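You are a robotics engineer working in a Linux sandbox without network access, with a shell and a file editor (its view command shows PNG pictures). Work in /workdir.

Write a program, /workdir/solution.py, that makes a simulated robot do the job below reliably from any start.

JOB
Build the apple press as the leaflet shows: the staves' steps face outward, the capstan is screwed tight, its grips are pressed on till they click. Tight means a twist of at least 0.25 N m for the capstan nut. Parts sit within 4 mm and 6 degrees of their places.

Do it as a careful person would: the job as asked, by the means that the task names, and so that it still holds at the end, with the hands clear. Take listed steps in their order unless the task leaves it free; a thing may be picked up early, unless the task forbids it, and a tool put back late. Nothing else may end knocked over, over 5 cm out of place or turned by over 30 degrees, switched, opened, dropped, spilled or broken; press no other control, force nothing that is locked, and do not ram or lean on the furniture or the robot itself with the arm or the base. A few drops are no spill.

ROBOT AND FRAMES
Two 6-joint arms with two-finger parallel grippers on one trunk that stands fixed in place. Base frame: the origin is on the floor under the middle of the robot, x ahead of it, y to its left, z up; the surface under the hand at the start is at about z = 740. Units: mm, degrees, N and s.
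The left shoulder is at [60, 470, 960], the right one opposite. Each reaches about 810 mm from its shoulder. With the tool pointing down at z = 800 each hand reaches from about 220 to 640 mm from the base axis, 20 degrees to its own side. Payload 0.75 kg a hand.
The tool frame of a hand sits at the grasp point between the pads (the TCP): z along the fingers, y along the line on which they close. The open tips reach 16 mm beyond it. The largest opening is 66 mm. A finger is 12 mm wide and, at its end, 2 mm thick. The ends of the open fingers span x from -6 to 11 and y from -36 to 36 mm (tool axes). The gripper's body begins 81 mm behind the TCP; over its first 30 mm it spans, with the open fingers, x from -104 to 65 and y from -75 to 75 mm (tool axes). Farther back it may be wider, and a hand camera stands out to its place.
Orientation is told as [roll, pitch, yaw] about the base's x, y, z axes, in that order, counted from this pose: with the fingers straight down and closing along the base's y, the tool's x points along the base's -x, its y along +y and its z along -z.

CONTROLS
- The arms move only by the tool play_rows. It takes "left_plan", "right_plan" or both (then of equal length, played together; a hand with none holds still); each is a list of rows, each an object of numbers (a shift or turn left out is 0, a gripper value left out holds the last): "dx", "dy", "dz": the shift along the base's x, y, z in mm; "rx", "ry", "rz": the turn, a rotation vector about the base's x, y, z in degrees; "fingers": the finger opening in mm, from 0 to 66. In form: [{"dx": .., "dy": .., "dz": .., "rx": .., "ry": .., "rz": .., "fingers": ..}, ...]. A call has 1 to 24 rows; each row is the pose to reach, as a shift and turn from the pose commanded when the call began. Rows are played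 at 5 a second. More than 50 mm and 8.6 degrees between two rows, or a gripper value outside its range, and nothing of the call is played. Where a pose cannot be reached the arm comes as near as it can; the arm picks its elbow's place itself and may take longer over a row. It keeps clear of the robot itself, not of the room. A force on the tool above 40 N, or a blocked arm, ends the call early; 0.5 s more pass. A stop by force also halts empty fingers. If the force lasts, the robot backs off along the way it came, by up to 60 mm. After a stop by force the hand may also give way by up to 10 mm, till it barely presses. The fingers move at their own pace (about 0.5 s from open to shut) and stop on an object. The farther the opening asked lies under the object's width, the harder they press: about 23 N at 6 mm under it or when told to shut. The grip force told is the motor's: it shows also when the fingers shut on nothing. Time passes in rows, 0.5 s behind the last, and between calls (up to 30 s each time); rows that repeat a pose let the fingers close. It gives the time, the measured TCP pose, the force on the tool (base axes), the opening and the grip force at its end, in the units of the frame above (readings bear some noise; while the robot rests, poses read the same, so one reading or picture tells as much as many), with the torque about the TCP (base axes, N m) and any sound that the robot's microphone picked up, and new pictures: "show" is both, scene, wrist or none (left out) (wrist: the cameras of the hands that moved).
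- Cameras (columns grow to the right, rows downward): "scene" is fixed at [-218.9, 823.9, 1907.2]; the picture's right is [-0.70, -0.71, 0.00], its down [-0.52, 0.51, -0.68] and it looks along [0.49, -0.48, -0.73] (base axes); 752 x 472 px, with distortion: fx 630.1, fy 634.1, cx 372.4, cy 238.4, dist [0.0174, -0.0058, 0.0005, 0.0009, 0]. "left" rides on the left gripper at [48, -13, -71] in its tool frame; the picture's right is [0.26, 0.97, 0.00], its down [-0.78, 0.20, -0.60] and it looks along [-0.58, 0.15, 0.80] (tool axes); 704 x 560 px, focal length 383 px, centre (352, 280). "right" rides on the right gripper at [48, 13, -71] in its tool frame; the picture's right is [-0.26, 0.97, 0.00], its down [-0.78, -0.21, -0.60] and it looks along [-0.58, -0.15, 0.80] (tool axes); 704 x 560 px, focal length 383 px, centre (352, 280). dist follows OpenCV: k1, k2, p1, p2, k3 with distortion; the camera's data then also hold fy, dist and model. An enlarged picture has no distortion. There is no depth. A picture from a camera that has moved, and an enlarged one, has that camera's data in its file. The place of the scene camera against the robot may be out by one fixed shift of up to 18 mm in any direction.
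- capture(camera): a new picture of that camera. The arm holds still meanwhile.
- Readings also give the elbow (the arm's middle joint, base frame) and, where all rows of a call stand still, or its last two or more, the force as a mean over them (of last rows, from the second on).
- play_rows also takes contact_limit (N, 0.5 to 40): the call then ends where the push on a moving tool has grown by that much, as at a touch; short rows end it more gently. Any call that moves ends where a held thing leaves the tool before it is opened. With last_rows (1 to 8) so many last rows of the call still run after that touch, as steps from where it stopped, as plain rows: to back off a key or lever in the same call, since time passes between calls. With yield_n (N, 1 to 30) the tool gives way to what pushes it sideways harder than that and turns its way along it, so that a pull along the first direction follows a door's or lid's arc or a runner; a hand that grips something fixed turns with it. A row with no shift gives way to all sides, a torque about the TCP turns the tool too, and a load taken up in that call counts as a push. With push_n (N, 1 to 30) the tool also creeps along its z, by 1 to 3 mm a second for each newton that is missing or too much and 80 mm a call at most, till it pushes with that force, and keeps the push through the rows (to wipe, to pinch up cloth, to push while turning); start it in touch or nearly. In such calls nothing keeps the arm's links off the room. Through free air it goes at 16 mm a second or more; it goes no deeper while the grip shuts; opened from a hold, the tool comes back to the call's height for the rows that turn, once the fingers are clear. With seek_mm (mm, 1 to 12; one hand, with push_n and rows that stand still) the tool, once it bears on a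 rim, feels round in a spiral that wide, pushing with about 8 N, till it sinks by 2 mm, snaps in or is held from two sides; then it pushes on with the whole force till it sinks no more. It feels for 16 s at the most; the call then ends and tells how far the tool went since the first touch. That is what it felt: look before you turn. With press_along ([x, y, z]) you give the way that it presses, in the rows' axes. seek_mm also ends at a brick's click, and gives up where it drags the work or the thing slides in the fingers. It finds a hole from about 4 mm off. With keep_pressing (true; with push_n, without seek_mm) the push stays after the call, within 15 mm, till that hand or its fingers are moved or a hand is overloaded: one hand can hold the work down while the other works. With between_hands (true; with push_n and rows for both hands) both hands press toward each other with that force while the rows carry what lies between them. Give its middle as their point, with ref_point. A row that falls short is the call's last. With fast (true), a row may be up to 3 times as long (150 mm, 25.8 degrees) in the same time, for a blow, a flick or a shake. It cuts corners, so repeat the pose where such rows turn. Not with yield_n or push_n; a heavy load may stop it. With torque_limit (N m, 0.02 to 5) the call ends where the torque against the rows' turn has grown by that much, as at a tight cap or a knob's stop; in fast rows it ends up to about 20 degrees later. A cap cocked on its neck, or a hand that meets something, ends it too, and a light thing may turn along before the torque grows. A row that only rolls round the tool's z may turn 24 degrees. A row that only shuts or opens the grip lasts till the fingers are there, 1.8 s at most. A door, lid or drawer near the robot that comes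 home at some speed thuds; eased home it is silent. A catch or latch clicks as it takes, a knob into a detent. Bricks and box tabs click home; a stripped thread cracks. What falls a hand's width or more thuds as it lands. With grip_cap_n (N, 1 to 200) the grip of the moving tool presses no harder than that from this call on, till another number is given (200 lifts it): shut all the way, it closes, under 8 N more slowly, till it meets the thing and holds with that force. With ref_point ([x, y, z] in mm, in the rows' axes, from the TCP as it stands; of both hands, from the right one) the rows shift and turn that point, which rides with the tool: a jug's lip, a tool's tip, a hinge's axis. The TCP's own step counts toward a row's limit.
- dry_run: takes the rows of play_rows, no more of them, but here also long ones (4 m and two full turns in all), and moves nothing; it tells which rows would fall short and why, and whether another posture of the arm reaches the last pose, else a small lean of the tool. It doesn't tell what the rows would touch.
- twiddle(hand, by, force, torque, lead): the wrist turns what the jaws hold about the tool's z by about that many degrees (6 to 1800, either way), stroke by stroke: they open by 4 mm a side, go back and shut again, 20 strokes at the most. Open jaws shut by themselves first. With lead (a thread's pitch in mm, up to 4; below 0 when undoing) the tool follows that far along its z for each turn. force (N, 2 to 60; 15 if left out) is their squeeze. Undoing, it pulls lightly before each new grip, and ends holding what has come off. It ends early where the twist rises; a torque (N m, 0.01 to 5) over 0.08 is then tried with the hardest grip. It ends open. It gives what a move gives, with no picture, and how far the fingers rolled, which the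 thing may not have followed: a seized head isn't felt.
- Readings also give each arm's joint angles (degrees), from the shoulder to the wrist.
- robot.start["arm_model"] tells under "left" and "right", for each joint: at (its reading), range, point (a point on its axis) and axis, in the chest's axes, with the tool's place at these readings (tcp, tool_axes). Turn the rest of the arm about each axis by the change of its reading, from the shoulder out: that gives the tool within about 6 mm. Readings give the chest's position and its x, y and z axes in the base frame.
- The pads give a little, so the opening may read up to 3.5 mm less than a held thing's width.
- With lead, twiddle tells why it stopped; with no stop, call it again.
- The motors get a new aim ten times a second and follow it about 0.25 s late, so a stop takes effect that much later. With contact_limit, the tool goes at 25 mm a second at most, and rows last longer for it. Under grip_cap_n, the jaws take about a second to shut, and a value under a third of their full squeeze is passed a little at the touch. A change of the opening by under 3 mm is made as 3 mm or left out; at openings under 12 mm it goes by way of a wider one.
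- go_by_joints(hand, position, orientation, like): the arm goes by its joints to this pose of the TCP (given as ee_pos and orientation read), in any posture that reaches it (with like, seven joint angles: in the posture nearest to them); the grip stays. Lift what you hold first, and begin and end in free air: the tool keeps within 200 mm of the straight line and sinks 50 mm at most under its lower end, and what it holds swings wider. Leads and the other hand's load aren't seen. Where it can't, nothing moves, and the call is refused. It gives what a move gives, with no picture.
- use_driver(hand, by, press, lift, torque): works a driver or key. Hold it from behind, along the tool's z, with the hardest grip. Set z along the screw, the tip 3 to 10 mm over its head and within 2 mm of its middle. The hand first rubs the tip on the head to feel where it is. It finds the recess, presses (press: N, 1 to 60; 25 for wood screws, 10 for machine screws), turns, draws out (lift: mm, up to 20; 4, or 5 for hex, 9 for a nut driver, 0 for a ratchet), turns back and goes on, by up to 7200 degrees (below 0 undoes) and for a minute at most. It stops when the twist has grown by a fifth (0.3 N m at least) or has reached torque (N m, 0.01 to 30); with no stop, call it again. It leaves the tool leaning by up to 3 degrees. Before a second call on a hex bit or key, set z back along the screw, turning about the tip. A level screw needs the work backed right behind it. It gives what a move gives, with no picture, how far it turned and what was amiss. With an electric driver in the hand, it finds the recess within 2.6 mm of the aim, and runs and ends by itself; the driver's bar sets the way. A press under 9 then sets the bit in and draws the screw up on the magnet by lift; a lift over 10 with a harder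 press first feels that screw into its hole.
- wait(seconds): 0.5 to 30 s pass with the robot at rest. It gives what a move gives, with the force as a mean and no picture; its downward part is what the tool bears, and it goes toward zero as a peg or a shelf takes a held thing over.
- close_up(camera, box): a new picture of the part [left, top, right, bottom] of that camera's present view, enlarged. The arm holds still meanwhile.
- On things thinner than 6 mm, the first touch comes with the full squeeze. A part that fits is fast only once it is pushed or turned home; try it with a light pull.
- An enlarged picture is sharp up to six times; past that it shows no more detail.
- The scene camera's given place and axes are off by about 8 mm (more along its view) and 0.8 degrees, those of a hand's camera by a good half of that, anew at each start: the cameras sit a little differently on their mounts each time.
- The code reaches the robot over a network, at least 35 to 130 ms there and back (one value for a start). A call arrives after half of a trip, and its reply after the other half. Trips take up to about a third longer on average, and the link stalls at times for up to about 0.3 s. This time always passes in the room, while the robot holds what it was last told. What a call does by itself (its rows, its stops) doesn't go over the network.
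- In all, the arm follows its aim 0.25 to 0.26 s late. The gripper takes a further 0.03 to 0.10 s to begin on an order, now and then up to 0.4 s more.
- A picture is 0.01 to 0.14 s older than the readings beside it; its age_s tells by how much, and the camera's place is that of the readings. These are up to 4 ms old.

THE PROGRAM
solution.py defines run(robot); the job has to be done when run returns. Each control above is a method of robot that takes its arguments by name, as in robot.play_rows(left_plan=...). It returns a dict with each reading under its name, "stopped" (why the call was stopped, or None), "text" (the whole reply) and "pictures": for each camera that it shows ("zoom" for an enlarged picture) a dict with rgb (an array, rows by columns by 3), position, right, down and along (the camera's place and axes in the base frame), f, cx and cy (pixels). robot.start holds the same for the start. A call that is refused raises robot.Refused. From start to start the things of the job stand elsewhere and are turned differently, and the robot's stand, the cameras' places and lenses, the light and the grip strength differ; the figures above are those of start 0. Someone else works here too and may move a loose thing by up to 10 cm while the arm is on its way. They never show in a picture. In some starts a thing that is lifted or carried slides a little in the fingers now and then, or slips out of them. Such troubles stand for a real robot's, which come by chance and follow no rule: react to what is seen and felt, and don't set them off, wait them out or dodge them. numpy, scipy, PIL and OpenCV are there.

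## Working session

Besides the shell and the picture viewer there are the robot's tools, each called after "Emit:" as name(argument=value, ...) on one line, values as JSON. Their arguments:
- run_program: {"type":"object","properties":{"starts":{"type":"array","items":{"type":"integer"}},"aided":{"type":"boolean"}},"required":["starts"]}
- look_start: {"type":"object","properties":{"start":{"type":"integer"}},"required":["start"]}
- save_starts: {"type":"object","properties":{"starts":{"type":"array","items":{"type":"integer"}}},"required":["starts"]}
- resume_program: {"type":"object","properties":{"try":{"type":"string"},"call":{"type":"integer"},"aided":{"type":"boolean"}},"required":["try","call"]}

Start 0 reads:
time: 0.0
left_ee_pos: [335.7, 309.6, 1071.3]
left_orientation: [0.3, 0.5, -0.1]
left_contact_force: [0.6, -0.9, -0.2]
left_ft_torque: [0.02, 0.02, 0.0]
left_finger_gap: 65.9
left_grasp_force: 0.0
left_joint angles: [30.2, -7.3, 0.0, 96.2, 0.0, 91.7, 30.1]
left_elbow: [78.0, 458.9, 1264.9]
right_ee_pos: [290.1, -8.0, 1066.7]
right_orientation: [-0.7, 0.4, 0.1]
right_contact_force: [2.8, 4.4, 2.5]
right_ft_torque: [-0.13, 0.03, -0.02]
right_finger_gap: 65.9
right_grasp_force: 0.0
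right_joint angles: [63.5, 42.7, 0.0, 22.5, 0.0, 115.7, 63.4]
right_elbow: [169.9, -249.0, 1140.0]
chest position: [0.1, -0.0, 960.1]
chest axes: [[1.0, -0.0004, 0.0], [0.0004, 1.0, 0.0], [0.0, 0.0, 1.0]]
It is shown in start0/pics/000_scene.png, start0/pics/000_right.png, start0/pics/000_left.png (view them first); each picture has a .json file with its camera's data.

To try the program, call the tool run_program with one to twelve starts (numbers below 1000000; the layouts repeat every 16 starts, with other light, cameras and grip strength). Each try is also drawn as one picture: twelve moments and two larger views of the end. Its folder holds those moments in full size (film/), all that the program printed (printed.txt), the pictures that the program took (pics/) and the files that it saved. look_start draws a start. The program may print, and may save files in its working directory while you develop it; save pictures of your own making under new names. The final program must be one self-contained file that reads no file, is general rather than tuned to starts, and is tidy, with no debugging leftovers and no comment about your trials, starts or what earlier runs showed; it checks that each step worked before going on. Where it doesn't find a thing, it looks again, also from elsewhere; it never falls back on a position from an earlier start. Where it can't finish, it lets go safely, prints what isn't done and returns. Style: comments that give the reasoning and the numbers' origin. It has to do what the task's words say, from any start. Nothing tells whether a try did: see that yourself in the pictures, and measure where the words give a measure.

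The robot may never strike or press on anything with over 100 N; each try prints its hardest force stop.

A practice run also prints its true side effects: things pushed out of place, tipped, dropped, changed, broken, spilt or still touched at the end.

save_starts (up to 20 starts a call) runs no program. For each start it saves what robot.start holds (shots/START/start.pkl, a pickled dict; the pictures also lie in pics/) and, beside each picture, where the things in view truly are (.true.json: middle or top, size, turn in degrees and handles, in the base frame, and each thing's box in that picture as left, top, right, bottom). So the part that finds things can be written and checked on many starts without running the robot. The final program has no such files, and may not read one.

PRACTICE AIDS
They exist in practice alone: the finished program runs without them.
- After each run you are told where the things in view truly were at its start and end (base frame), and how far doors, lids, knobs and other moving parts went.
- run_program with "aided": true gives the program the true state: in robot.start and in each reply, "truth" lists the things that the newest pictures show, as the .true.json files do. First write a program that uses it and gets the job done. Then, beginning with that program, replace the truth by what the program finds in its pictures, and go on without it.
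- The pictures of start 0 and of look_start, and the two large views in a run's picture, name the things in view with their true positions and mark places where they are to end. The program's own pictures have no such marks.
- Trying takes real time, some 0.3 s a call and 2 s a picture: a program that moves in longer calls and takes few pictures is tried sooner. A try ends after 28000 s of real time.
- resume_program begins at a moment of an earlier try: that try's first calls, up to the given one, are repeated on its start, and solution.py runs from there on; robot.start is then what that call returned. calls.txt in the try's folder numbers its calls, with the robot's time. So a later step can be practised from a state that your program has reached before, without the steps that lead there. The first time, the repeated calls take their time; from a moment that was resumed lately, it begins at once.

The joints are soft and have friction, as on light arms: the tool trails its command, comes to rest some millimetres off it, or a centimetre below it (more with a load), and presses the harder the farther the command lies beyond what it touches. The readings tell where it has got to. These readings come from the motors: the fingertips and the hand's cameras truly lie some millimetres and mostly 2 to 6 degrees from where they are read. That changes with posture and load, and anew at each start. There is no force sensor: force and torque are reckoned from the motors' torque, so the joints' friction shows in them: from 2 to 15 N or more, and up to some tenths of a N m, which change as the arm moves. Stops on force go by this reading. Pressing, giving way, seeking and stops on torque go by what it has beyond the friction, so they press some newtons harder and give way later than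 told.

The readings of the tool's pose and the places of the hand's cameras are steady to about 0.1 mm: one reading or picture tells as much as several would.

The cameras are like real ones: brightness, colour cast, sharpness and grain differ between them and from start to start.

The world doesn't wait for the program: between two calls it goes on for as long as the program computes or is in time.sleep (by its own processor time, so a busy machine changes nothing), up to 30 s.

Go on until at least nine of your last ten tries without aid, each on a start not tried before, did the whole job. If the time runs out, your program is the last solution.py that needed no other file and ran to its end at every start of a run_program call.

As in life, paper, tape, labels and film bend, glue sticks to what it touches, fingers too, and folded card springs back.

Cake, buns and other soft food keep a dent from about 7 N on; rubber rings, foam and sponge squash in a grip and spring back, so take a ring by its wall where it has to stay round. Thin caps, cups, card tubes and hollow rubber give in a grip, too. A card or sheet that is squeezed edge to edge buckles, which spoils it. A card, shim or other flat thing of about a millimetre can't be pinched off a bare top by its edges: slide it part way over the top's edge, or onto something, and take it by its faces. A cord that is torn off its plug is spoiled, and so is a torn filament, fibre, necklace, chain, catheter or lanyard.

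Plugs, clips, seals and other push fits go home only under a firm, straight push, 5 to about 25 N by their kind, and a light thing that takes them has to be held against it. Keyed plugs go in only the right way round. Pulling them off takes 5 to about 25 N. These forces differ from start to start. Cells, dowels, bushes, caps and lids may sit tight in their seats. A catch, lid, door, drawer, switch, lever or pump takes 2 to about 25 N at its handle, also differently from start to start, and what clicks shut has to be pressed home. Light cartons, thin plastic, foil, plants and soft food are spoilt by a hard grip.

```bash
cd /workdir; ls -laR . | head -60; cat start0/pics/*.json | head -150; nproc; free -g; python3 --version
```

```text
.:
total 16
drwxr-xr-x  4 agent agent 4096 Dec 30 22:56 .
drwxr-xr-x 22 root  root  4096 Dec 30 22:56 ..
drwxr-xr-x  2 agent agent 4096 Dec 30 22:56 pics
drwxr-xr-x  3 agent agent 4096 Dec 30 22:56 start0

./pics:
total 8
drwxr-xr-x 2 agent agent 4096 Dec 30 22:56 .
drwxr-xr-x 4 agent agent 4096 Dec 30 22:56 ..

./start0:
total 12
drwxr-xr-x 3 agent agent 4096 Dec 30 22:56 .
drwxr-xr-x 4 agent agent 4096 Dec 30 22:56 ..
drwxr-xr-x 2 agent agent 4096 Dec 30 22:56 pics

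./start0/pics:
total 1404
drwxr-xr-x 2 agent agent   4096 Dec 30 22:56 .
drwxr-xr-x 3 agent agent   4096 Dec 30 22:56 ..
-rw-r--r-- 1 agent agent    194 Jan  1  1970 000_left.json
-rw-r--r-- 1 agent agent 469380 Jan  1  1970 000_left.png
-rw-r--r-- 1 agent agent    194 Jan  1  1970 000_right.json
-rw-r--r-- 1 agent agent 449153 Jan  1  1970 000_right.png
-rw-r--r-- 1 agent agent    276 Jan  1  1970 000_scene.json
-rw-r--r-- 1 agent agent 493993 Jan  1  1970 000_scene.png
{"position": [287.7, 296.8, 1143.2], "right": [-0.2535, 0.9673, 0.008], "down": [0.7815, 0.1999, 0.591], "along": [0.5701, 0.1561, -0.8066], "f": 383.2, "cx": 352.0, "cy": 280.0, "age_s": 0.086}{"position": [241.7, 5.7, 1137.3], "right": [0.2553, 0.9667, -0.0131], "down": [0.7797, -0.1978, 0.594], "along": [0.5717, -0.162, -0.8043], "f": 383.2, "cx": 352.0, "cy": 280.0, "age_s": 0.085}{"position": [-218.9, 823.9, 1907.2], "right": [-0.7049, -0.7093, 0.0], "down": [-0.5175, 0.5142, -0.6839], "along": [0.4851, -0.4821, -0.7295], "f": 630.1, "cx": 372.4, "cy": 238.4, "fy": 634.1, "dist": [0.0174, -0.0058, 0.0005, 0.0009, 0], "model": "radial", "age_s": 0.097}2
               total        used        free      shared  buff/cache   available
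Mem:               3           0           3           0           0           3
Swap:              0           0           0
Python 3.13.15
```

View /workdir/start0/pics/000_scene.png

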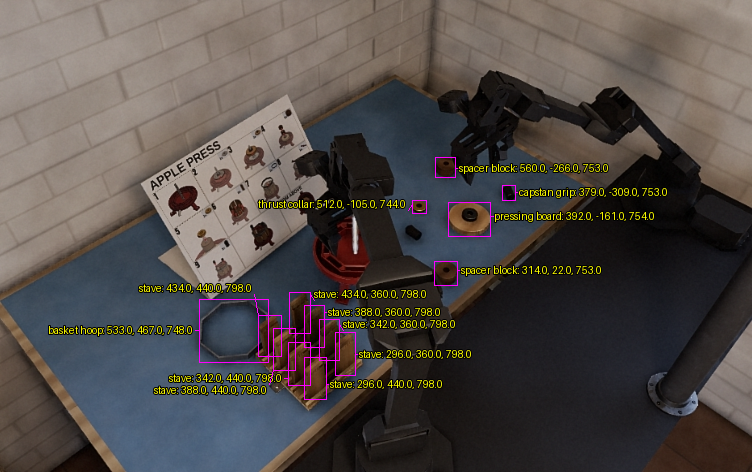

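View /workdir/start0/pics/000_right.png

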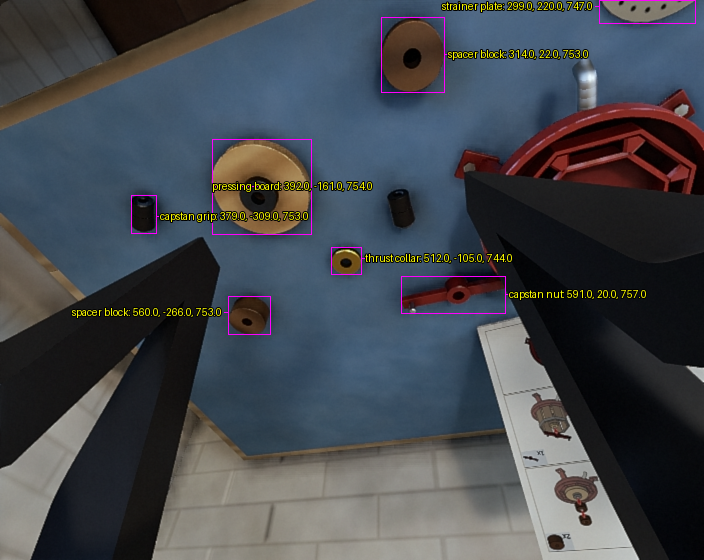

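View /workdir/start0/pics/000_left.png

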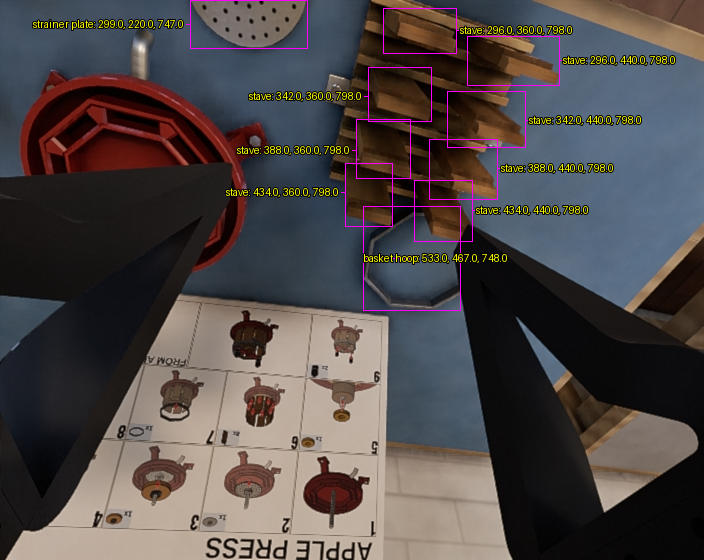

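Emit:
save_starts(starts=[0,1,2,3,4,5,6,7,8,9,10,11,12,13,14,15])

```text
shots/0: start.pkl, pics/000_scene.true.json, pics/000_right.true.json, pics/000_left.true.json
shots/1: start.pkl, pics/000_scene.true.json, pics/000_right.true.json, pics/000_left.true.json
shots/2: start.pkl, pics/000_scene.true.json, pics/000_right.true.json, pics/000_left.true.json
shots/3: start.pkl, pics/000_scene.true.json, pics/000_right.true.json, pics/000_left.true.json
shots/4: start.pkl, pics/000_scene.true.json, pics/000_right.true.json, pics/000_left.true.json
shots/5: start.pkl, pics/000_scene.true.json, pics/000_right.true.json, pics/000_left.true.json
shots/6: start.pkl, pics/000_scene.true.json, pics/000_right.true.json, pics/000_left.true.json
shots/7: start.pkl, pics/000_scene.true.json, pics/000_right.true.json, pics/000_left.true.json
shots/8: start.pkl, pics/000_scene.true.json, pics/000_right.true.json, pics/000_left.true.json
shots/9: start.pkl, pics/000_scene.true.json, pics/000_right.true.json, pics/000_left.true.json
shots/10: start.pkl, pics/000_scene.true.json, pics/000_right.true.json, pics/000_left.true.json
shots/11: start.pkl, pics/000_scene.true.json, pics/000_right.true.json, pics/000_left.true.json
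shots/12: start.pkl, pics/000_scene.true.json, pics/000_right.true.json, pics/000_left.true.json
shots/13: start.pkl, pics/000_scene.true.json, pics/000_right.true.json, pics/000_left.true.json
shots/14: start.pkl, pics/000_scene.true.json, pics/000_right.true.json, pics/000_left.true.json
shots/15: start.pkl, pics/000_scene.true.json, pics/000_right.true.json, pics/000_left.true.json
```

Emit:
look_start(start=1)

```text
time: 0.0
left_ee_pos: [350.8, 228.6, 1083.7]
left_orientation: [0.5, 0.5, 0.0]
left_contact_force: [1.2, 0.7, 0.2]
left_ft_torque: [-0.01, 0.02, 0.0]
left_finger_gap: 66.0
left_grasp_force: 0.0
left_joint angles: [39.7, 4.2, 0.0, 80.3, 0.0, 96.2, 39.6]
left_elbow: [123.0, 417.9, 1255.0]
right_ee_pos: [265.9, -115.8, 1065.6]
right_orientation: [-0.5, 0.1, 0.1]
right_contact_force: [-0.6, -0.7, 0.6]
right_ft_torque: [-0.01, 0.04, 0.0]
right_finger_gap: 66.0
right_grasp_force: 0.0
right_joint angles: [59.9, 10.3, 0.0, 75.8, -0.1, 94.5, 59.7]
right_elbow: [115.9, -372.9, 1245.0]
chest position: [-0.0, 0.1, 960.0]
chest axes: [[1.0, 0.0, 0.0], [0.0, 1.0, 0.0], [0.0, 0.0, 1.0]]
pictures: runs/002_start1/pics/000_scene.png, runs/002_start1/pics/000_right.png, runs/002_start1/pics/000_left.png
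```

```bash
cd /workdir; ls -R shots/0 runs; cat shots/0/pics/000_scene.true.json; echo; python3 -c "
import pickle
s=pickle.load(open('shots/0/start.pkl','rb'))
for k,v in s.items():
    if k=='pictures':
        for c,p in v.items(): print(c,{a:(b.shape if a=='rgb' else b) for a,b in p.items()})
    else: print(k,v)
"; pip list 2>/dev/null
```

```text
runs:
002_start1

runs/002_start1:
pics

runs/002_start1/pics:
000_left.json
000_left.png
000_right.json
000_right.png
000_scene.json
000_scene.png

shots/0:
pics
start.pkl

shots/0/pics:
000_left.json
000_left.png
000_left.true.json
000_right.json
000_right.png
000_right.true.json
000_scene.json
000_scene.png
000_scene.true.json
{"time_s": 0.0, "things": [{"name": "strainer plate", "centre": [299.0, 220.0, 747.0], "size": [106.0, 101.0, 14.0], "yaw": 135.0, "tilt": 0, "foot_top_z": [740.0, 754.0]}, {"name": "pressing board", "centre": [392.0, -161.0, 754.0], "size": [106.0, 101.0, 28.0], "yaw": -76.0, "tilt": 0, "foot_top_z": [740.0, 768.0], "box": [448, 202, 490, 236]}, {"name": "spacer block", "centre": [314.0, 22.0, 753.0], "size": [52.0, 49.0, 26.0], "yaw": 87.0, "tilt": 0, "foot_top_z": [740.0, 766.0], "box": [434, 261, 457, 285]}, {"name": "spacer block", "centre": [560.0, -266.0, 753.0], "size": [52.0, 49.0, 26.0], "yaw": 31.0, "tilt": 0, "foot_top_z": [740.0, 766.0], "box": [435, 157, 455, 177]}, {"name": "thrust collar", "centre": [512.0, -105.0, 744.0], "size": [38.0, 36.0, 9.0], "yaw": 137.0, "tilt": 0, "foot_top_z": [740.0, 749.0], "box": [412, 200, 426, 213]}, {"name": "stave", "centre": [296.0, 440.0, 798.0], "size": [40.0, 11.0, 105.0], "yaw": -90.0, "tilt": 0, "foot_top_z": [746.0, 851.0], "box": [304, 357, 326, 399]}, {"name": "stave", "centre": [296.0, 360.0, 798.0], "size": [40.0, 11.0, 105.0], "yaw":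 -90.0, "tilt": 0, "foot_top_z": [746.0, 851.0], "box": [335, 332, 355, 375]}, {"name": "stave", "centre": [342.0, 440.0, 798.0], "size": [40.0, 11.0, 105.0], "yaw": -90.0, "tilt": 0, "foot_top_z": [746.0, 851.0], "box": [288, 342, 310, 385]}, {"name": "stave", "centre": [342.0, 360.0, 798.0], "size": [40.0, 11.0, 105.0], "yaw": -90.0, "tilt": 0, "foot_top_z": [746.0, 851.0], "box": [319, 319, 339, 360]}, {"name": "stave", "centre": [388.0, 440.0, 798.0], "size": [40.0, 11.0, 105.0], "yaw": -90.0, "tilt": 0, "foot_top_z": [746.0, 851.0], "box": [273, 328, 295, 370]}, {"name": "stave", "centre": [388.0, 360.0, 798.0], "size": [40.0, 11.0, 105.0], "yaw": -90.0, "tilt": 0, "foot_top_z": [746.0, 851.0], "box": [304, 305, 324, 347]}, {"name": "stave", "centre": [434.0, 440.0, 798.0], "size": [40.0, 11.0, 105.0], "yaw": -90.0, "tilt": 0, "foot_top_z": [746.0, 851.0], "box": [258, 315, 281, 356]}, {"name": "stave", "centre": [434.0, 360.0, 798.0], "size": [40.0, 11.0, 105.0], "yaw": -90.0, "tilt": 0, "foot_top_z": [746.0, 851.0], "box": [289, 292, 310, 333]}, {"name": "basket hoop", "centre": [533.0, 467.0, 748.0], "size": [145.0, 145.0, 16.0], "yaw": -173.0, "tilt": 0, "foot_top_z": [740.0, 756.0], "box": [199, 299, 268, 362]}, {"name": "capstan nut", "centre": [591.0, 20.0, 757.0], "size": [146.0, 29.0, 34.0], "yaw": -89.0, "tilt": 0, "foot_top_z": [740.0, 774.0]}, {"name": "capstan grip", "centre": [379.0, -309.0, 753.0], "size": [26.0, 26.0, 40.0], "yaw": 144.0, "tilt": 88, "foot_top_z": [739.0, 766.0], "box": [502, 185, 515, 200]}]}
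stopped None
text time: 0.0
left_ee_pos: [335.7, 309.6, 1071.3]
left_orientation: [0.3, 0.5, -0.1]
left_contact_force: [0.6, -0.9, -0.2]
left_ft_torque: [0.02, 0.02, 0.0]
left_finger_gap: 65.9
left_grasp_force: 0.0
left_joint angles: [30.2, -7.3, 0.0, 96.2, 0.0, 91.7, 30.1]
left_elbow: [78.0, 458.9, 1264.9]
right_ee_pos: [290.1, -8.0, 1066.7]
right_orientation: [-0.7, 0.4, 0.1]
right_contact_force: [2.8, 4.4, 2.5]
right_ft_torque: [-0.13, 0.03, -0.02]
right_finger_gap: 65.9
right_grasp_force: 0.0
right_joint angles: [63.5, 42.7, 0.0, 22.5, 0.0, 115.7, 63.4]
right_elbow: [169.9, -249.0, 1140.0]
chest position: [0.1, -0.0, 960.1]
chest axes: [[1.0, -0.0004, 0.0], [0.0004, 1.0, 0.0], [0.0, 0.0, 1.0]]
time 0.0
left_ee_pos [335.7, 309.6, 1071.3]
left_orientation [0.3, 0.5, -0.1]
left_contact_force [0.6, -0.9, -0.2]
left_ft_torque [0.02, 0.02, 0.0]
left_finger_gap 65.9
left_grasp_force 0.0
left_joint angles [30.2, -7.3, 0.0, 96.2, 0.0, 91.7, 30.1]
left_elbow [78.0, 458.9, 1264.9]
right_ee_pos [290.1, -8.0, 1066.7]
right_orientation [-0.7, 0.4, 0.1]
right_contact_force [2.8, 4.4, 2.5]
right_ft_torque [-0.13, 0.03, -0.02]
right_finger_gap 65.9
right_grasp_force 0.0
right_joint angles [63.5, 42.7, 0.0, 22.5, 0.0, 115.7, 63.4]
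right_elbow [169.9, -249.0, 1140.0]
chest position [0.1, -0.0, 960.1]
chest axes [[1.0, -0.0004, 0.0], [0.0004, 1.0, 0.0], [0.0, 0.0, 1.0]]
scene {'position': array([-218.9,  823.9, 1907.2]), 'right': array([-0.7049, -0.7093,  0.    ]), 'down': array([-0.5175,  0.5142, -0.6839]), 'along': array([ 0.4851, -0.4821, -0.7295]), 'f': 630.1, 'cx': 372.4, 'cy': 238.4, 'fy': 634.1, 'dist': array([ 0.0174, -0.0058,  0.0005,  0.0009,  0.    ]), 'model': 'radial', 'age_s': 0.097, 'rgb': (472, 752, 3)}
right {'position': array([ 241.7,    5.7, 1137.3]), 'right': array([ 0.2553,  0.9667, -0.0131]), 'down': array([ 0.7797, -0.1978,  0.594 ]), 'along': array([ 0.5717, -0.162 , -0.8043]), 'f': 383.2, 'cx': 352.0, 'cy': 280.0, 'age_s': 0.085, 'rgb': (560, 704, 3)}
left {'position': array([ 287.7,  296.8, 1143.2]), 'right': array([-0.2535,  0.9673,  0.008 ]), 'down': array([0.7815, 0.1999, 0.591 ]), 'along': array([ 0.5701,  0.1561, -0.8066]), 'f': 383.2, 'cx': 352.0, 'cy': 280.0, 'age_s': 0.086, 'rgb': (560, 704, 3)}
arm_model {'left': {'at': [30.2, -7.31, 0.0, 96.2, -0.01, 91.74, 30.05], 'range': [[-175.0, 175.0], [-104.0, 70.0], [0.0, 0.0], [2.0, 178.0], [-175.0, 175.0], [-105.0, 126.0], [-175.0, 175.0]], 'point': [[60.0, 470.0, -48.0], [60.0, 470.0, 0.0], [60.0, 470.0, 0.0], [78.1, 459.5, 305.1], [250.9, 358.9, 309.0], [337.3, 308.6, 311.0], [336.3, 309.2, 206.2]], 'axis': [[0.0, 0.0, -1.0], [0.503, 0.8643, 0.0], [0.0, 0.0, 0.0], [0.503, 0.8643, 0.0], [-0.8642, 0.5029, -0.0194], [0.503, 0.8643, 0.0001], [0.0095, -0.0056, 0.9999]], 'slides': [False, False, False, False, False, False, False], 'tcp': [335.5, 309.8, 111.2], 'tool_axes': [[-1.0, 0.0016, 0.0087], [0.0017, 1.0, 0.0056], [-0.0087, 0.0056, -0.9999]]}, 'right': {'at': [63.52, 42.65, 0.0, 22.46, 0.05, 115.7, 63.4], 'range': [[-175.0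, 175.0], [-104.0, 70.0], [0.0, 0.0], [2.0, 178.0], [-175.0, 175.0], [-105.0, 126.0], [-175.0, 175.0]], 'point': [[60.0, -470.0, -48.1], [60.0, -470.0, 0.0], [60.0, -470.0, 0.0], [170.2, -248.9, 180.3], [251.1, -86.5, 264.4], [291.5, -5.3, 306.5], [290.8, -6.6, 201.8]], 'axis': [[0.0, 0.0, 1.0], [-0.8951, 0.4459, 0.0], [0.0, 0.0, 0.0], [-0.8951, 0.4459, 0.0], [0.4045, 0.812, 0.4208], [-0.8952, 0.4456, 0.0008], [-0.007, -0.0124, -0.9999]], 'slides': [False, False, False, False, False, False, False], 'tcp': [290.2, -7.7, 106.8], 'tool_axes': [[-1.0, -0.0016, 0.0062], [-0.0017, 0.9999, -0.0124], [-0.0062, -0.0124, -0.9999]]}}
```

View /workdir/runs/002_start1/pics/000_scene.png

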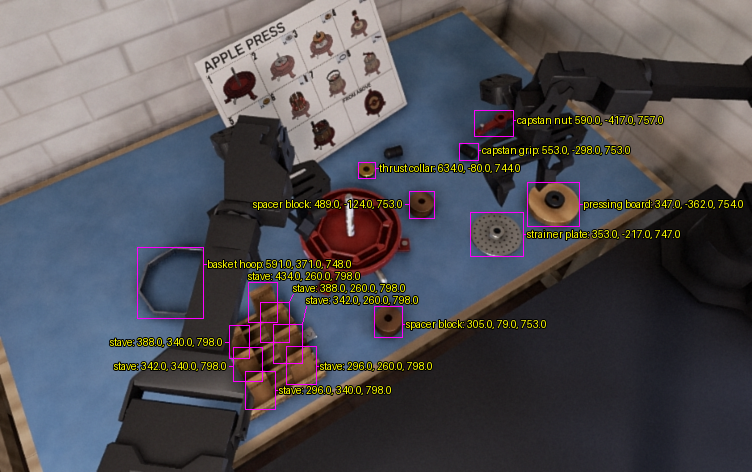

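```bash
cd /workdir; python3 -c "
import json,pickle
for s in range(16):
    seen={}
    for c in ['scene','left','right']:
        d=json.load(open(f'shots/{s}/pics/000_{c}.true.json'))
        for t in d['things']:
            seen[(t['name'],tuple(t['centre']))]=t
    st=pickle.load(open(f'shots/{s}/start.pkl','rb'))
    print('---',s,st['left_ee_pos'],st['right_ee_pos'],st['scene']['position'],st['scene']['along'],st['scene']['f'], st['left']['f'])
    for k,t in sorted(seen.items()):
        if t['name']=='stave' : continue
        print('  ',t['name'],t['centre'],t['size'],t['yaw'],t['tilt'],t['foot_top_z'],{a:b for a,b in t.items() if a not in ('name','centre','size','yaw','tilt','foot_top_z','box')})
    print('   staves',[(t['centre'][:2],t['yaw']) for k,t in sorted(seen.items()) if t['name']=='stave'])
"; python3 -c "
import numpy,scipy,cv2,PIL;print(numpy.__version__,scipy.__version__,cv2.__version__,PIL.__version__)
import pkgutil;print([m.name for m in pkgutil.iter_modules() if 'site-packages' in str(m.module_finder)])"; which gcc g++ cc
```

```text
2.3.5 1.16.1 4.12.0 12.3.0
['OpenGL', 'PIL', 'absl', 'etils', 'fsspec', 'glfw', 'importlib_resources', 'mujoco', 'numpy', 'scipy', 'typing_extensions', 'zipp']Traceback (most recent call last):
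  File "<string>", line 10, in <module>
    print('---',s,st['left_ee_pos'],st['right_ee_pos'],st['scene']['position'],st['scene']['along'],st['scene']['f'], st['left']['f'])
                                                       ~~^^^^^^^^^
KeyError: 'scene'
which: no gcc in (/usr/local/sbin:/usr/local/bin:/usr/sbin:/usr/bin:/sbin:/bin)
which: no g++ in (/usr/local/sbin:/usr/local/bin:/usr/sbin:/usr/bin:/sbin:/bin)
which: no cc in (/usr/local/sbin:/usr/local/bin:/usr/sbin:/usr/bin:/sbin:/bin)
```

```bash
cd /workdir; cat > solution.py <<'E'
import numpy as np
def run(robot):
    print(dir(robot))
    r=robot.close_up(camera="scene", box=[180,0,430,180])
    print(r['text']); print({k:(v if k!='rgb' else v.shape) for k,v in r['pictures']['zoom'].items()})
    robot.close_up(camera="scene", box=[200,40,320,130])
    robot.close_up(camera="scene", box=[290,0,410,90])
    robot.close_up(camera="scene", box=[290,60,410,150])
    robot.close_up(camera="scene", box=[240,80,360,170])
    robot.close_up(camera="scene", box=[290,180,420,290])
    r=robot.capture(camera="left")
    print(r['text'], r.keys())
    robot.capture(camera="right")
E
```

```text
(no output)
```

Emit:
run_program(starts=[1], aided=true)

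```text
start 1: the program ran to its end; ended at 1 s after 8 calls; force stops 0; side effects: none; picture: runs/003_start1/film.png
truly, at the start (base frame, mm): strainer plate middle [353.0, -217.0, 747.0], turned -139.0 degrees; pressing board middle [347.0, -362.0, 754.0], turned -173.0 degrees; spacer block middle [305.0, 79.0, 753.0], turned -66.0 degrees; spacer block middle [489.0, -124.0, 753.0], turned 9.0 degrees; thrust collar middle [634.0, -80.0, 744.0], turned -45.0 degrees; stave middle [296.0, 340.0, 798.0], turned -90.0 degrees; stave middle [296.0, 260.0, 798.0], turned -90.0 degrees; stave middle [342.0, 340.0, 798.0], turned -90.0 degrees; stave middle [342.0, 260.0, 798.0], turned -90.0 degrees; stave middle [388.0, 340.0, 798.0], turned -90.0 degrees; stave middle [388.0, 260.0, 798.0], turned -90.0 degrees; stave middle [434.0, 340.0, 798.0], turned -90.0 degrees; stave middle [434.0, 260.0, 798.0], turned -90.0 degrees; basket hoop middle [591.0, 371.0, 748.0], turned 53.0 degrees; capstan nut middle [590.0, -417.0, 757.0], turned -87.0 degrees; capstan grip middle [553.0, -298.0, 753.0], turned 17.0 degrees
truly, at the end (base frame, mm): strainer plate middle [353.0, -217.0, 747.0], turned -139.0 degrees; pressing board middle [347.0, -362.0, 754.0], turned -173.0 degrees; spacer block middle [305.0, 79.0, 753.0], turned -66.0 degrees; spacer block middle [489.0, -124.0, 753.0], turned 9.0 degrees; thrust collar middle [634.0, -80.0, 744.0], turned -45.0 degrees; stave middle [296.0, 340.0, 798.0], turned -90.0 degrees; stave middle [296.0, 260.0, 798.0], turned -90.0 degrees; stave middle [342.0, 340.0, 798.0], turned -90.0 degrees; stave middle [342.0, 260.0, 798.0], turned -90.0 degrees; stave middle [388.0, 340.0, 798.0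], turned -90.0 degrees; stave middle [388.0, 260.0, 798.0], turned -90.0 degrees; stave middle [434.0, 340.0, 798.0], turned -90.0 degrees; stave middle [434.0, 260.0, 798.0], turned -90.0 degrees; basket hoop middle [591.0, 371.0, 748.0], turned 53.0 degrees; capstan nut middle [590.0, -417.0, 757.0], turned -87.0 degrees; capstan grip middle [553.0, -298.0, 753.0], turned 17.0 degrees
['Refused', '__class__', '__copy__', '__deepcopy__', '__delattr__', '__dict__', '__dir__', '__doc__', '__eq__', '__firstlineno__', '__format__', '__ge__', '__getattr__', '__getattribute__', '__getstate__', '__gt__', '__hash__', '__init__', '__init_subclass__', '__le__', '__lt__', '__module__', '__ne__', '__new__', '__reduce__', '__reduce_ex__', '__repr__', '__setattr__', '__sizeof__', '__static_attributes__', '__str__', '__subclasshook__', '__weakref__', '_answer', '_n', 'start']
2.64 times; it has an f, cx and cy of its own
{'position': array([ -74.7,  345.4, 1763.8]), 'right': array([-0.5402, -0.8415,  0.    ]), 'down': array([-0.7027,  0.4511, -0.5502]), 'along': array([ 0.463 , -0.2972, -0.835 ]), 'f': 1567.3, 'cx': 553.9, 'cy': 624.8, 'age_s': 0.077, 'rgb': (472, 752, 3)}
taken dict_keys(['stopped', 'text', 'taken', 'truth', 'pictures'])
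```

```bash
cd /workdir; ls -R runs/003_start1; cat runs/003_start1/calls.txt; python3 -c "
import json,pickle
for s in range(16):
    seen={}
    for c in ['scene','left','right']:
        d=json.load(open(f'shots/{s}/pics/000_{c}.true.json'))
        for t in d['things']:
            seen[(t['name'],tuple(t['centre']))]=t
    st=pickle.load(open(f'shots/{s}/start.pkl','rb'));P=st['pictures']
    print('---',s,st['left_ee_pos'],st['right_ee_pos'],P['scene']['position'],P['scene']['along'],P['scene']['f'], P['left']['f'])
    print('   '+'; '.join(f\"{t['name']} {t['centre'][:2]} {t['yaw']:.0f}\" for k,t in sorted(seen.items()) if t['name']!='stave'))
    print('   staves',[(t['centre'][:2],t['yaw']) for k,t in sorted(seen.items()) if t['name']=='stave'])
" | sed 's/\.0\b//g'
```

```text
runs/003_start1:
calls.txt
film
film.png
pics
printed.txt
solution.py

runs/003_start1/film:
00_0s.png
01_0s.png
02_0s.png
03_0s.png
04_0s.png
05_0s.png
06_1s.png
07_1s.png
08_1s.png
09_1s.png
10_1s.png
11_1s.png

runs/003_start1/pics:
000_left.json
000_left.png
000_right.json
000_right.png
000_scene.json
000_scene.png
001_zoom.json
001_zoom.png
002_zoom.json
002_zoom.png
003_zoom.json
003_zoom.png
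004_zoom.json
004_zoom.png
005_zoom.json
005_zoom.png
006_zoom.json
006_zoom.png
007_left.json
007_left.png
008_right.json
008_right.png
1 0.1 s close_up
2 0.3 s close_up
3 0.4 s close_up
4 0.5 s close_up
5 0.7 s close_up
6 0.8 s close_up
7 0.9 s capture
8 1.1 s capture
--- 0 [335.7, 309.6, 1071.3] [290.1, -8, 1066.7] [-218.9  823.9 1907.2] [ 0.4851 -0.4821 -0.7295] 630.1 383.2
   basket hoop [533, 467] -173; capstan grip [379, -309] 144; capstan nut [591, 20] -89; pressing board [392, -161] -76; spacer block [314, 22] 87; spacer block [560, -266] 31; strainer plate [299, 220] 135; thrust collar [512, -105] 137
   staves [([296, 360], -90), ([296, 440], -90), ([342, 360], -90), ([342, 440], -90), ([388, 360], -90), ([388, 440], -90), ([434, 360], -90), ([434, 440], -90)]
--- 1 [350.8, 228.6, 1083.7] [265.9, -115.8, 1065.6] [ -74.7  345.4 1763.8] [ 0.463  -0.2972 -0.835 ] 592.9 383.2
   basket hoop [591, 371] 53; capstan grip [553, -298] 17; capstan nut [590, -417] -87; pressing board [347, -362] -173; spacer block [305, 79] -66; spacer block [489, -124] 9; strainer plate [353, -217] -139; thrust collar [634, -80] -45
   staves [([296, 260], -90), ([296, 340], -90), ([342, 260], -90), ([342, 340], -90), ([388, 260], -90), ([388, 340], -90), ([434, 260], -90), ([434, 340], -90)]
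--- 2 [280.5, 217.3, 1130.1] [284.8, -55.7, 1079] [  70.5  817.3 1410.6] [ 0.4425 -0.685  -0.5787] 630.1 383.2
   basket hoop [588, 376] 15; capstan grip [319, -333] 12; capstan nut [577, -206] -75; pressing board [323, -232] 100; spacer block [320, -95] -161; spacer block [448, -190] 59; strainer plate [327, 128] -10; thrust collar [421, -99] 17
   staves [([296, 260], -90), ([296, 340], -90), ([342, 260], -90), ([342, 340], -90), ([388, 260], -90), ([388, 340], -90), ([434, 260], -90), ([434, 340], -90)]
--- 3 [410.4, 353.2, 1081.1] [349, -59.5, 1029.1] [  86.9 -474.  1658.9] [ 0.2931  0.523  -0.8004] 474.6 383.2
   basket hoop [564, 416] 41; capstan grip [469, -173] 153; capstan nut [346, -256] -95; pressing board [507, -55] 114; spacer block [304, 179] -30; spacer block [542, -262] 38; strainer plate [347, -44] -94; thrust collar [362, 58] 89
   staves [([296, 360], -90), ([296, 440], -90), ([342, 360], -90), ([342, 440], -90), ([388, 360], -90), ([388, 440], -90), ([434, 360], -90), ([434, 440], -90)]
--- 4 [325.4, 140.6, 1029.9] [274.1, -94.5, 1062.9] [ 120.4  730.9 1463.3] [ 0.3771 -0.6792 -0.6297] 568.5 383.2
   basket hoop [561, 288] 38; capstan grip [416, -429] 59; capstan nut [591, -86] 157; pressing board [360, -203] 147; spacer block [541, -349] -33; spacer block [708, -304] 87; strainer plate [297, -37] 29; thrust collar [453, -92] 161
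   staves [([296, 260], -90), ([296, 340], -90), ([342, 260], -90), ([342, 340], -90), ([388, 260], -90), ([388, 340], -90), ([434, 260], -90), ([434, 340], -90)]
--- 5 [321.8, 148.1, 1030.6] [316.8, -158, 1030.9] [ 376.9  619.8 1639. ] [ 0.0868 -0.5996 -0.7956] 630.1 383.2
   basket hoop [682, 227] -17; capstan grip [355, -218] 46; capstan nut [559, -270] 18; pressing board [433, -498] 104; spacer block [359, -337] -129; spacer block [606, -115] -42; strainer plate [387, -92] -38; thrust collar [569, -497] -15
   staves [([346, 210], -90), ([346, 290], -90), ([392, 210], -90), ([392, 290], -90), ([438, 210], -90), ([438, 290], -90), ([484, 210], -90), ([484, 290], -90)]
--- 6 [329.3, 130.5, 1029.9] [328.6, -132.5, 1031.3] [ 193.6  752.1 1395.4] [ 0.3023 -0.7722 -0.5589] 531.6 383.2
   basket hoop [542, 311] 176; capstan grip [722, -253] 148; capstan nut [601, -168] 62; pressing board [488, -385] 179; spacer block [356, -1] -84; spacer block [494, -255] -107; strainer plate [341, -224] 20; thrust collar [645, -301] 62
   staves [([296, 160], -90), ([296, 240], -90), ([342, 160], -90), ([342, 240], -90), ([388, 160], -90), ([388, 240], -90), ([434, 160], -90), ([434, 240], -90)]
--- 7 [391.1, 385.2, 1094.4] [285.3, -51.5, 1087.3] [ -96.7 1097.3 2190.4] [ 0.3129 -0.574  -0.7567] 630.1 383.2
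   basket hoop [569, 360] 25; capstan grip [612, -78] 44; capstan nut [576, 19] 141; pressing board [354, -305] -127; spacer block [301, 225] 128; spacer block [638, -240] -86; strainer plate [341, 62] -84; thrust collar [706, -302] 23
   staves [([296, 360], -90), ([296, 440], -90), ([342, 360], -90), ([342, 440], -90), ([388, 360], -90), ([388, 440], -90), ([434, 360], -90), ([434, 440], -90)]
--- 8 [349.4, 59.1, 1029.6] [308.2, -174.9, 1068.6] [ 109.6  696.4 1996.5] [ 0.2167 -0.5486 -0.8075] 630.1 383.2
   basket hoop [606, 271] 8; capstan grip [641, -168] 164; capstan nut [652, -575] -41; pressing board [405, -445] -90; spacer block [315, -415] 178; spacer block [565, -256] -136; strainer plate [374, -238] 117; thrust collar [601, -467] -158
   staves [([346, 110], -90), ([346, 190], -90), ([392, 110], -90), ([392, 190], -90), ([438, 110], -90), ([438, 190], -90), ([484, 110], -90), ([484, 190], -90)]
--- 9 [327.6, 260.1, 1078.2] [289.9, -9.4, 1066] [ 141.2  597.5 1781.8] [ 0.3609 -0.3578 -0.8612] 436.6 383.2
   basket hoop [692, 503] -8; capstan grip [653, -215] -35; capstan nut [670, 83] 86; pressing board [439, -134] -88; spacer block [392, 141] 124; spacer block [640, -328] 13; strainer plate [455, 15] -7; thrust collar [334, -172] 130
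   staves [([346, 410], -90), ([346, 490], -90), ([392, 410], -90), ([392, 490], -90), ([438, 410], -90), ([438, 490], -90), ([484, 410], -90), ([484, 490], -90)]
--- 10 [369.1, 330.6, 1073.1] [345.7, -76.4, 1028.9] [ 191.   834.7 1430.3] [ 0.3086 -0.6897 -0.655 ] 630 383.2
   basket hoop [575, 326] -25; capstan grip [502, -370] -140; capstan nut [563, -100] -93; pressing board [399, -333] -174; spacer block [333, -219] -103; spacer block [410, -123] 16; strainer plate [304, 30] 115; thrust collar [576, 11] -82
   staves [([296, 360], -90), ([296, 440], -90), ([342, 360], -90), ([342, 440], -90), ([388, 360], -90), ([388, 440], -90), ([434, 360], -90), ([434, 440], -90)]
--- 11 [310.3, 170.5, 1071.7] [348.7, -60.9, 1029.6] [  58.2  818.7 1452.1] [ 0.5052 -0.6283 -0.5916] 595.3 383.2
   basket hoop [691, 357] -126; capstan grip [485, -346] 137; capstan nut [562, -90] 166; pressing board [722, -356] 15; spacer block [317, 140] -127; spacer block [358, -8] -91; strainer plate [351, -260] 155; thrust collar [638, 48] -61
   staves [([296, 310], -90), ([296, 390], -90), ([342, 310], -90), ([342, 390], -90), ([388, 310], -90), ([388, 390], -90), ([434, 310], -90), ([434, 390], -90)]
--- 12 [324.2, 141.4, 1030.7] [331.2, -125.6, 1030.2] [ 391.4  708.7 1689.7] [ 0.1138 -0.5918 -0.798 ] 467.6 383.2
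   basket hoop [606, 409] 126; capstan grip [489, -238] 106; capstan nut [594, -219] 109; pressing board [373, -376] -60; spacer block [576, -346] 86; spacer block [668, 208] 93; strainer plate [382, -19] -15; thrust collar [604, -433] -25
   staves [([346, 260], -90), ([346, 340], -90), ([392, 260], -90), ([392, 340], -90), ([438, 260], -90), ([438, 340], -90), ([484, 260], -90), ([484, 340], -90)]
--- 13 [278.2, 84.2, 1067.8] [264.1, -120.1, 1098.6] [ 357.5  714.5 1642.4] [ 0.0825 -0.6423 -0.762 ] 519 383.2
   basket hoop [622, 325] -53; capstan grip [734, -320] 65; capstan nut [599, -312] -122; pressing board [504, -508] 129; spacer block [319, 13] -20; spacer block [361, -515] 84; strainer plate [452, -312] -14; thrust collar [601, -142] 111
   staves [([296, 160], -90), ([296, 240], -90), ([342, 160], -90), ([342, 240], -90), ([388, 160], -90), ([388, 240], -90), ([434, 160], -90), ([434, 240], -90)]
--- 14 [365.4, 369.1, 1062.7] [290.3, -2.2, 1057.1] [ -50.   699.2 1975.1] [ 0.3764 -0.4215 -0.825 ] 630.1 383.2
   basket hoop [584, 423] -180; capstan grip [501, 30] -149; capstan nut [655, -83] 56; pressing board [318, -261] 171; spacer block [546, -229] 161; spacer block [672, -298] -118; strainer plate [388, 8] 131; thrust collar [522, -56] 62
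   staves [([296, 360], -90), ([296, 440], -90), ([342, 360], -90), ([342, 440], -90), ([388, 360], -90), ([388, 440], -90), ([434, 360], -90), ([434, 440], -90)]
--- 15 [339.4, 245.1, 1096.4] [288, -31.7, 1054.9] [-303.4 1026.3 2215.9] [ 0.4283 -0.5224 -0.7373] 630.1 383.2
   basket hoop [660, 455] 94; capstan grip [441, -236] 122; capstan nut [584, -325] 117; pressing board [396, -118] -69; spacer block [434, -360] -155; spacer block [543, -65] -133; strainer plate [387, 144] -79; thrust collar [644, -51] 81
   staves [([346, 310], -90), ([346, 390], -90), ([392, 310], -90), ([392, 390], -90), ([438, 310], -90), ([438, 390], -90), ([484, 310], -90), ([484, 390], -90)]
```

View /workdir/runs/003_start1/pics/001_zoom.png

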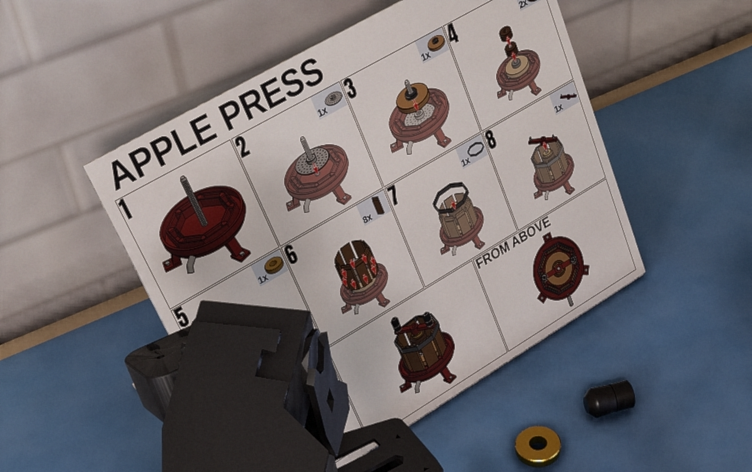

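View /workdir/runs/003_start1/pics/002_zoom.png

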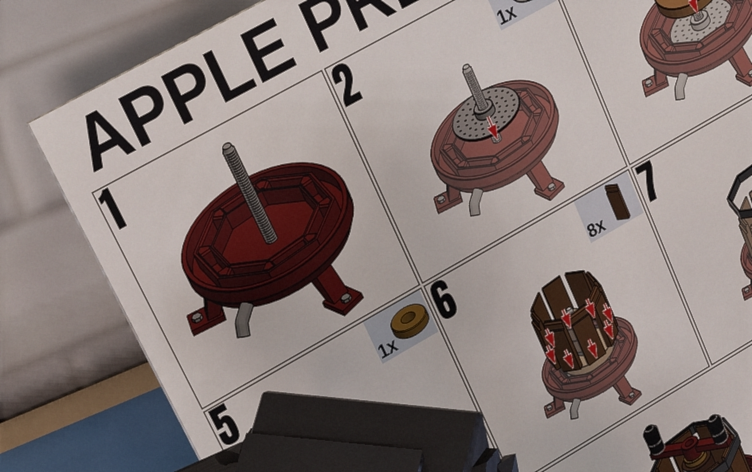

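View /workdir/runs/003_start1/pics/003_zoom.png

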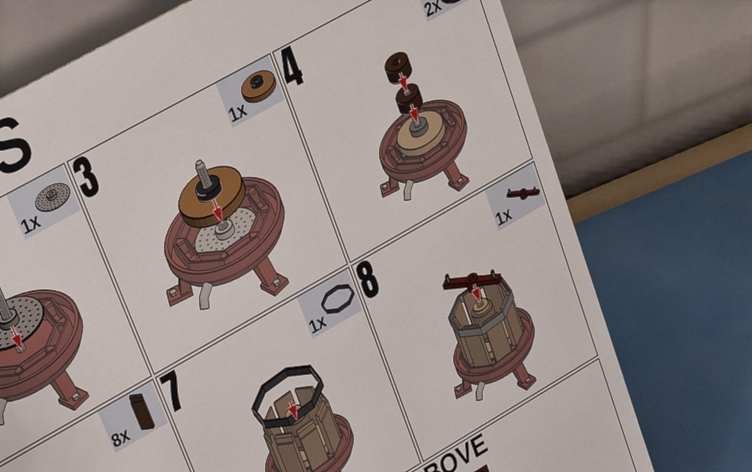

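View /workdir/runs/003_start1/pics/004_zoom.png

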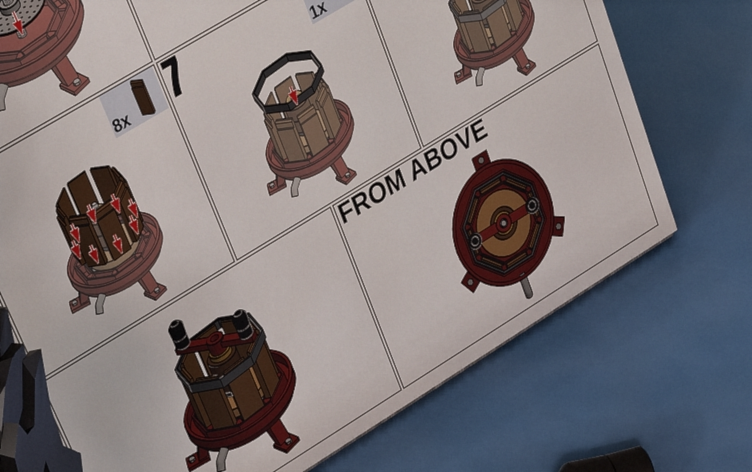

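View /workdir/runs/003_start1/pics/005_zoom.png

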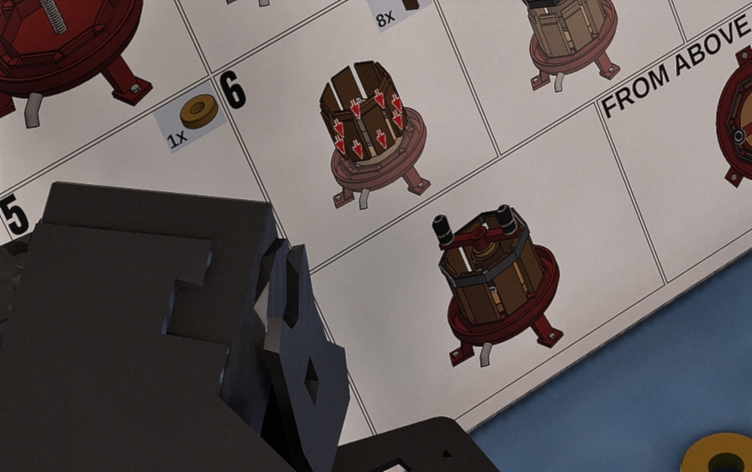

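View /workdir/runs/003_start1/pics/006_zoom.png

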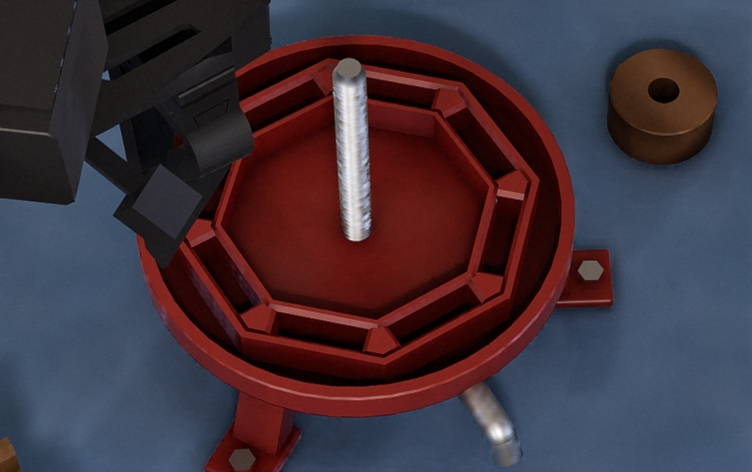

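View /workdir/runs/003_start1/film.png

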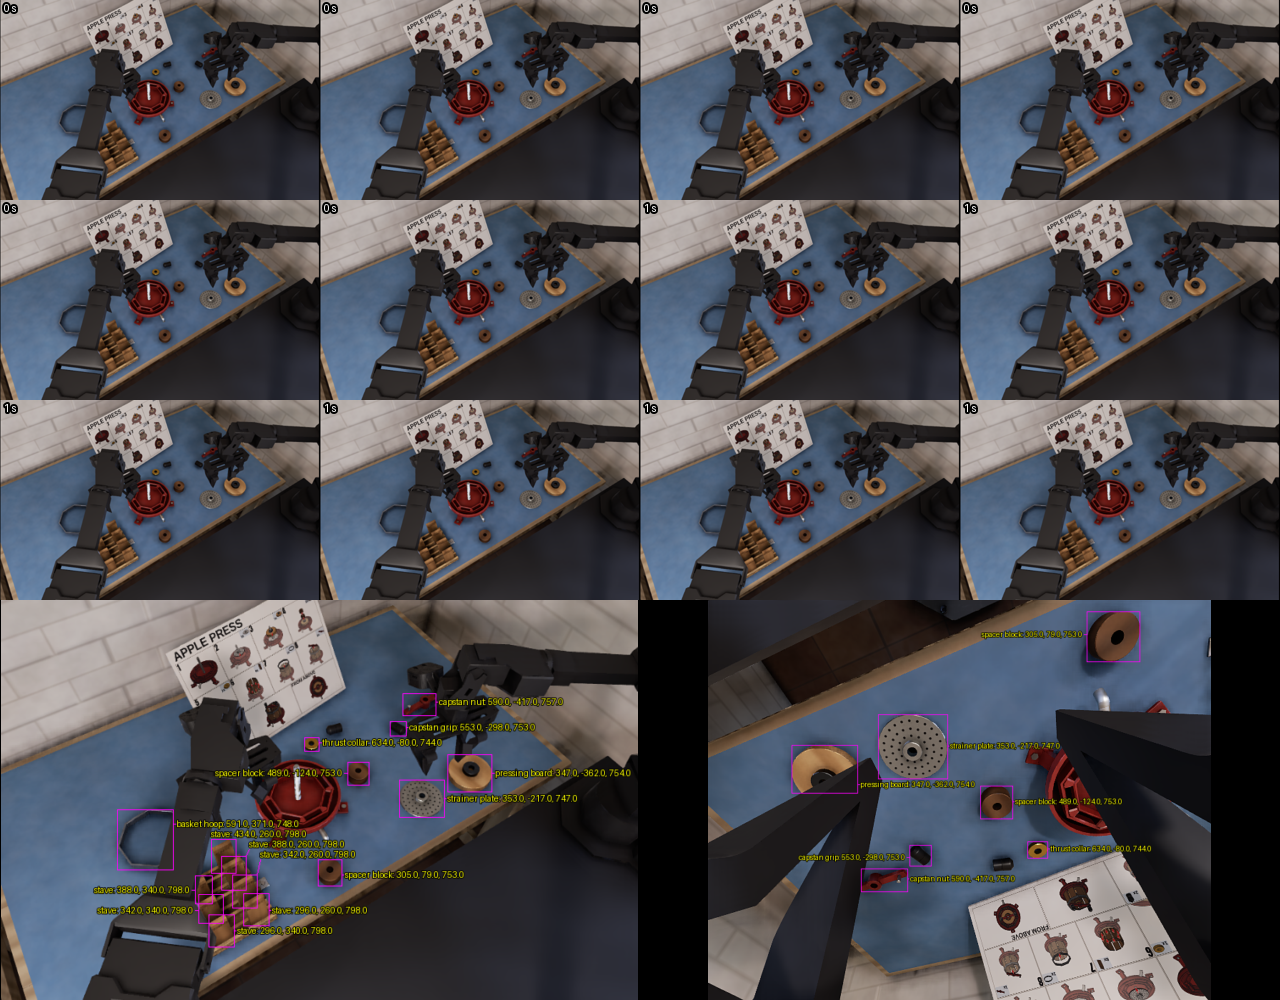

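```bash
cd /workdir; mkdir -p tmp; python3 -c "
import pickle,numpy as np,cv2
ims=[pickle.load(open(f'shots/{s}/start.pkl','rb'))['pictures']['scene']['rgb'] for s in range(16)]
for k in range(0,16,8):
    m=np.vstack([np.hstack(ims[k+2*i:k+2*i+2]) for i in range(4)])
    cv2.imwrite(f'tmp/m{k}.png',m[...,::-1])
"
```

```text
(no output)
```

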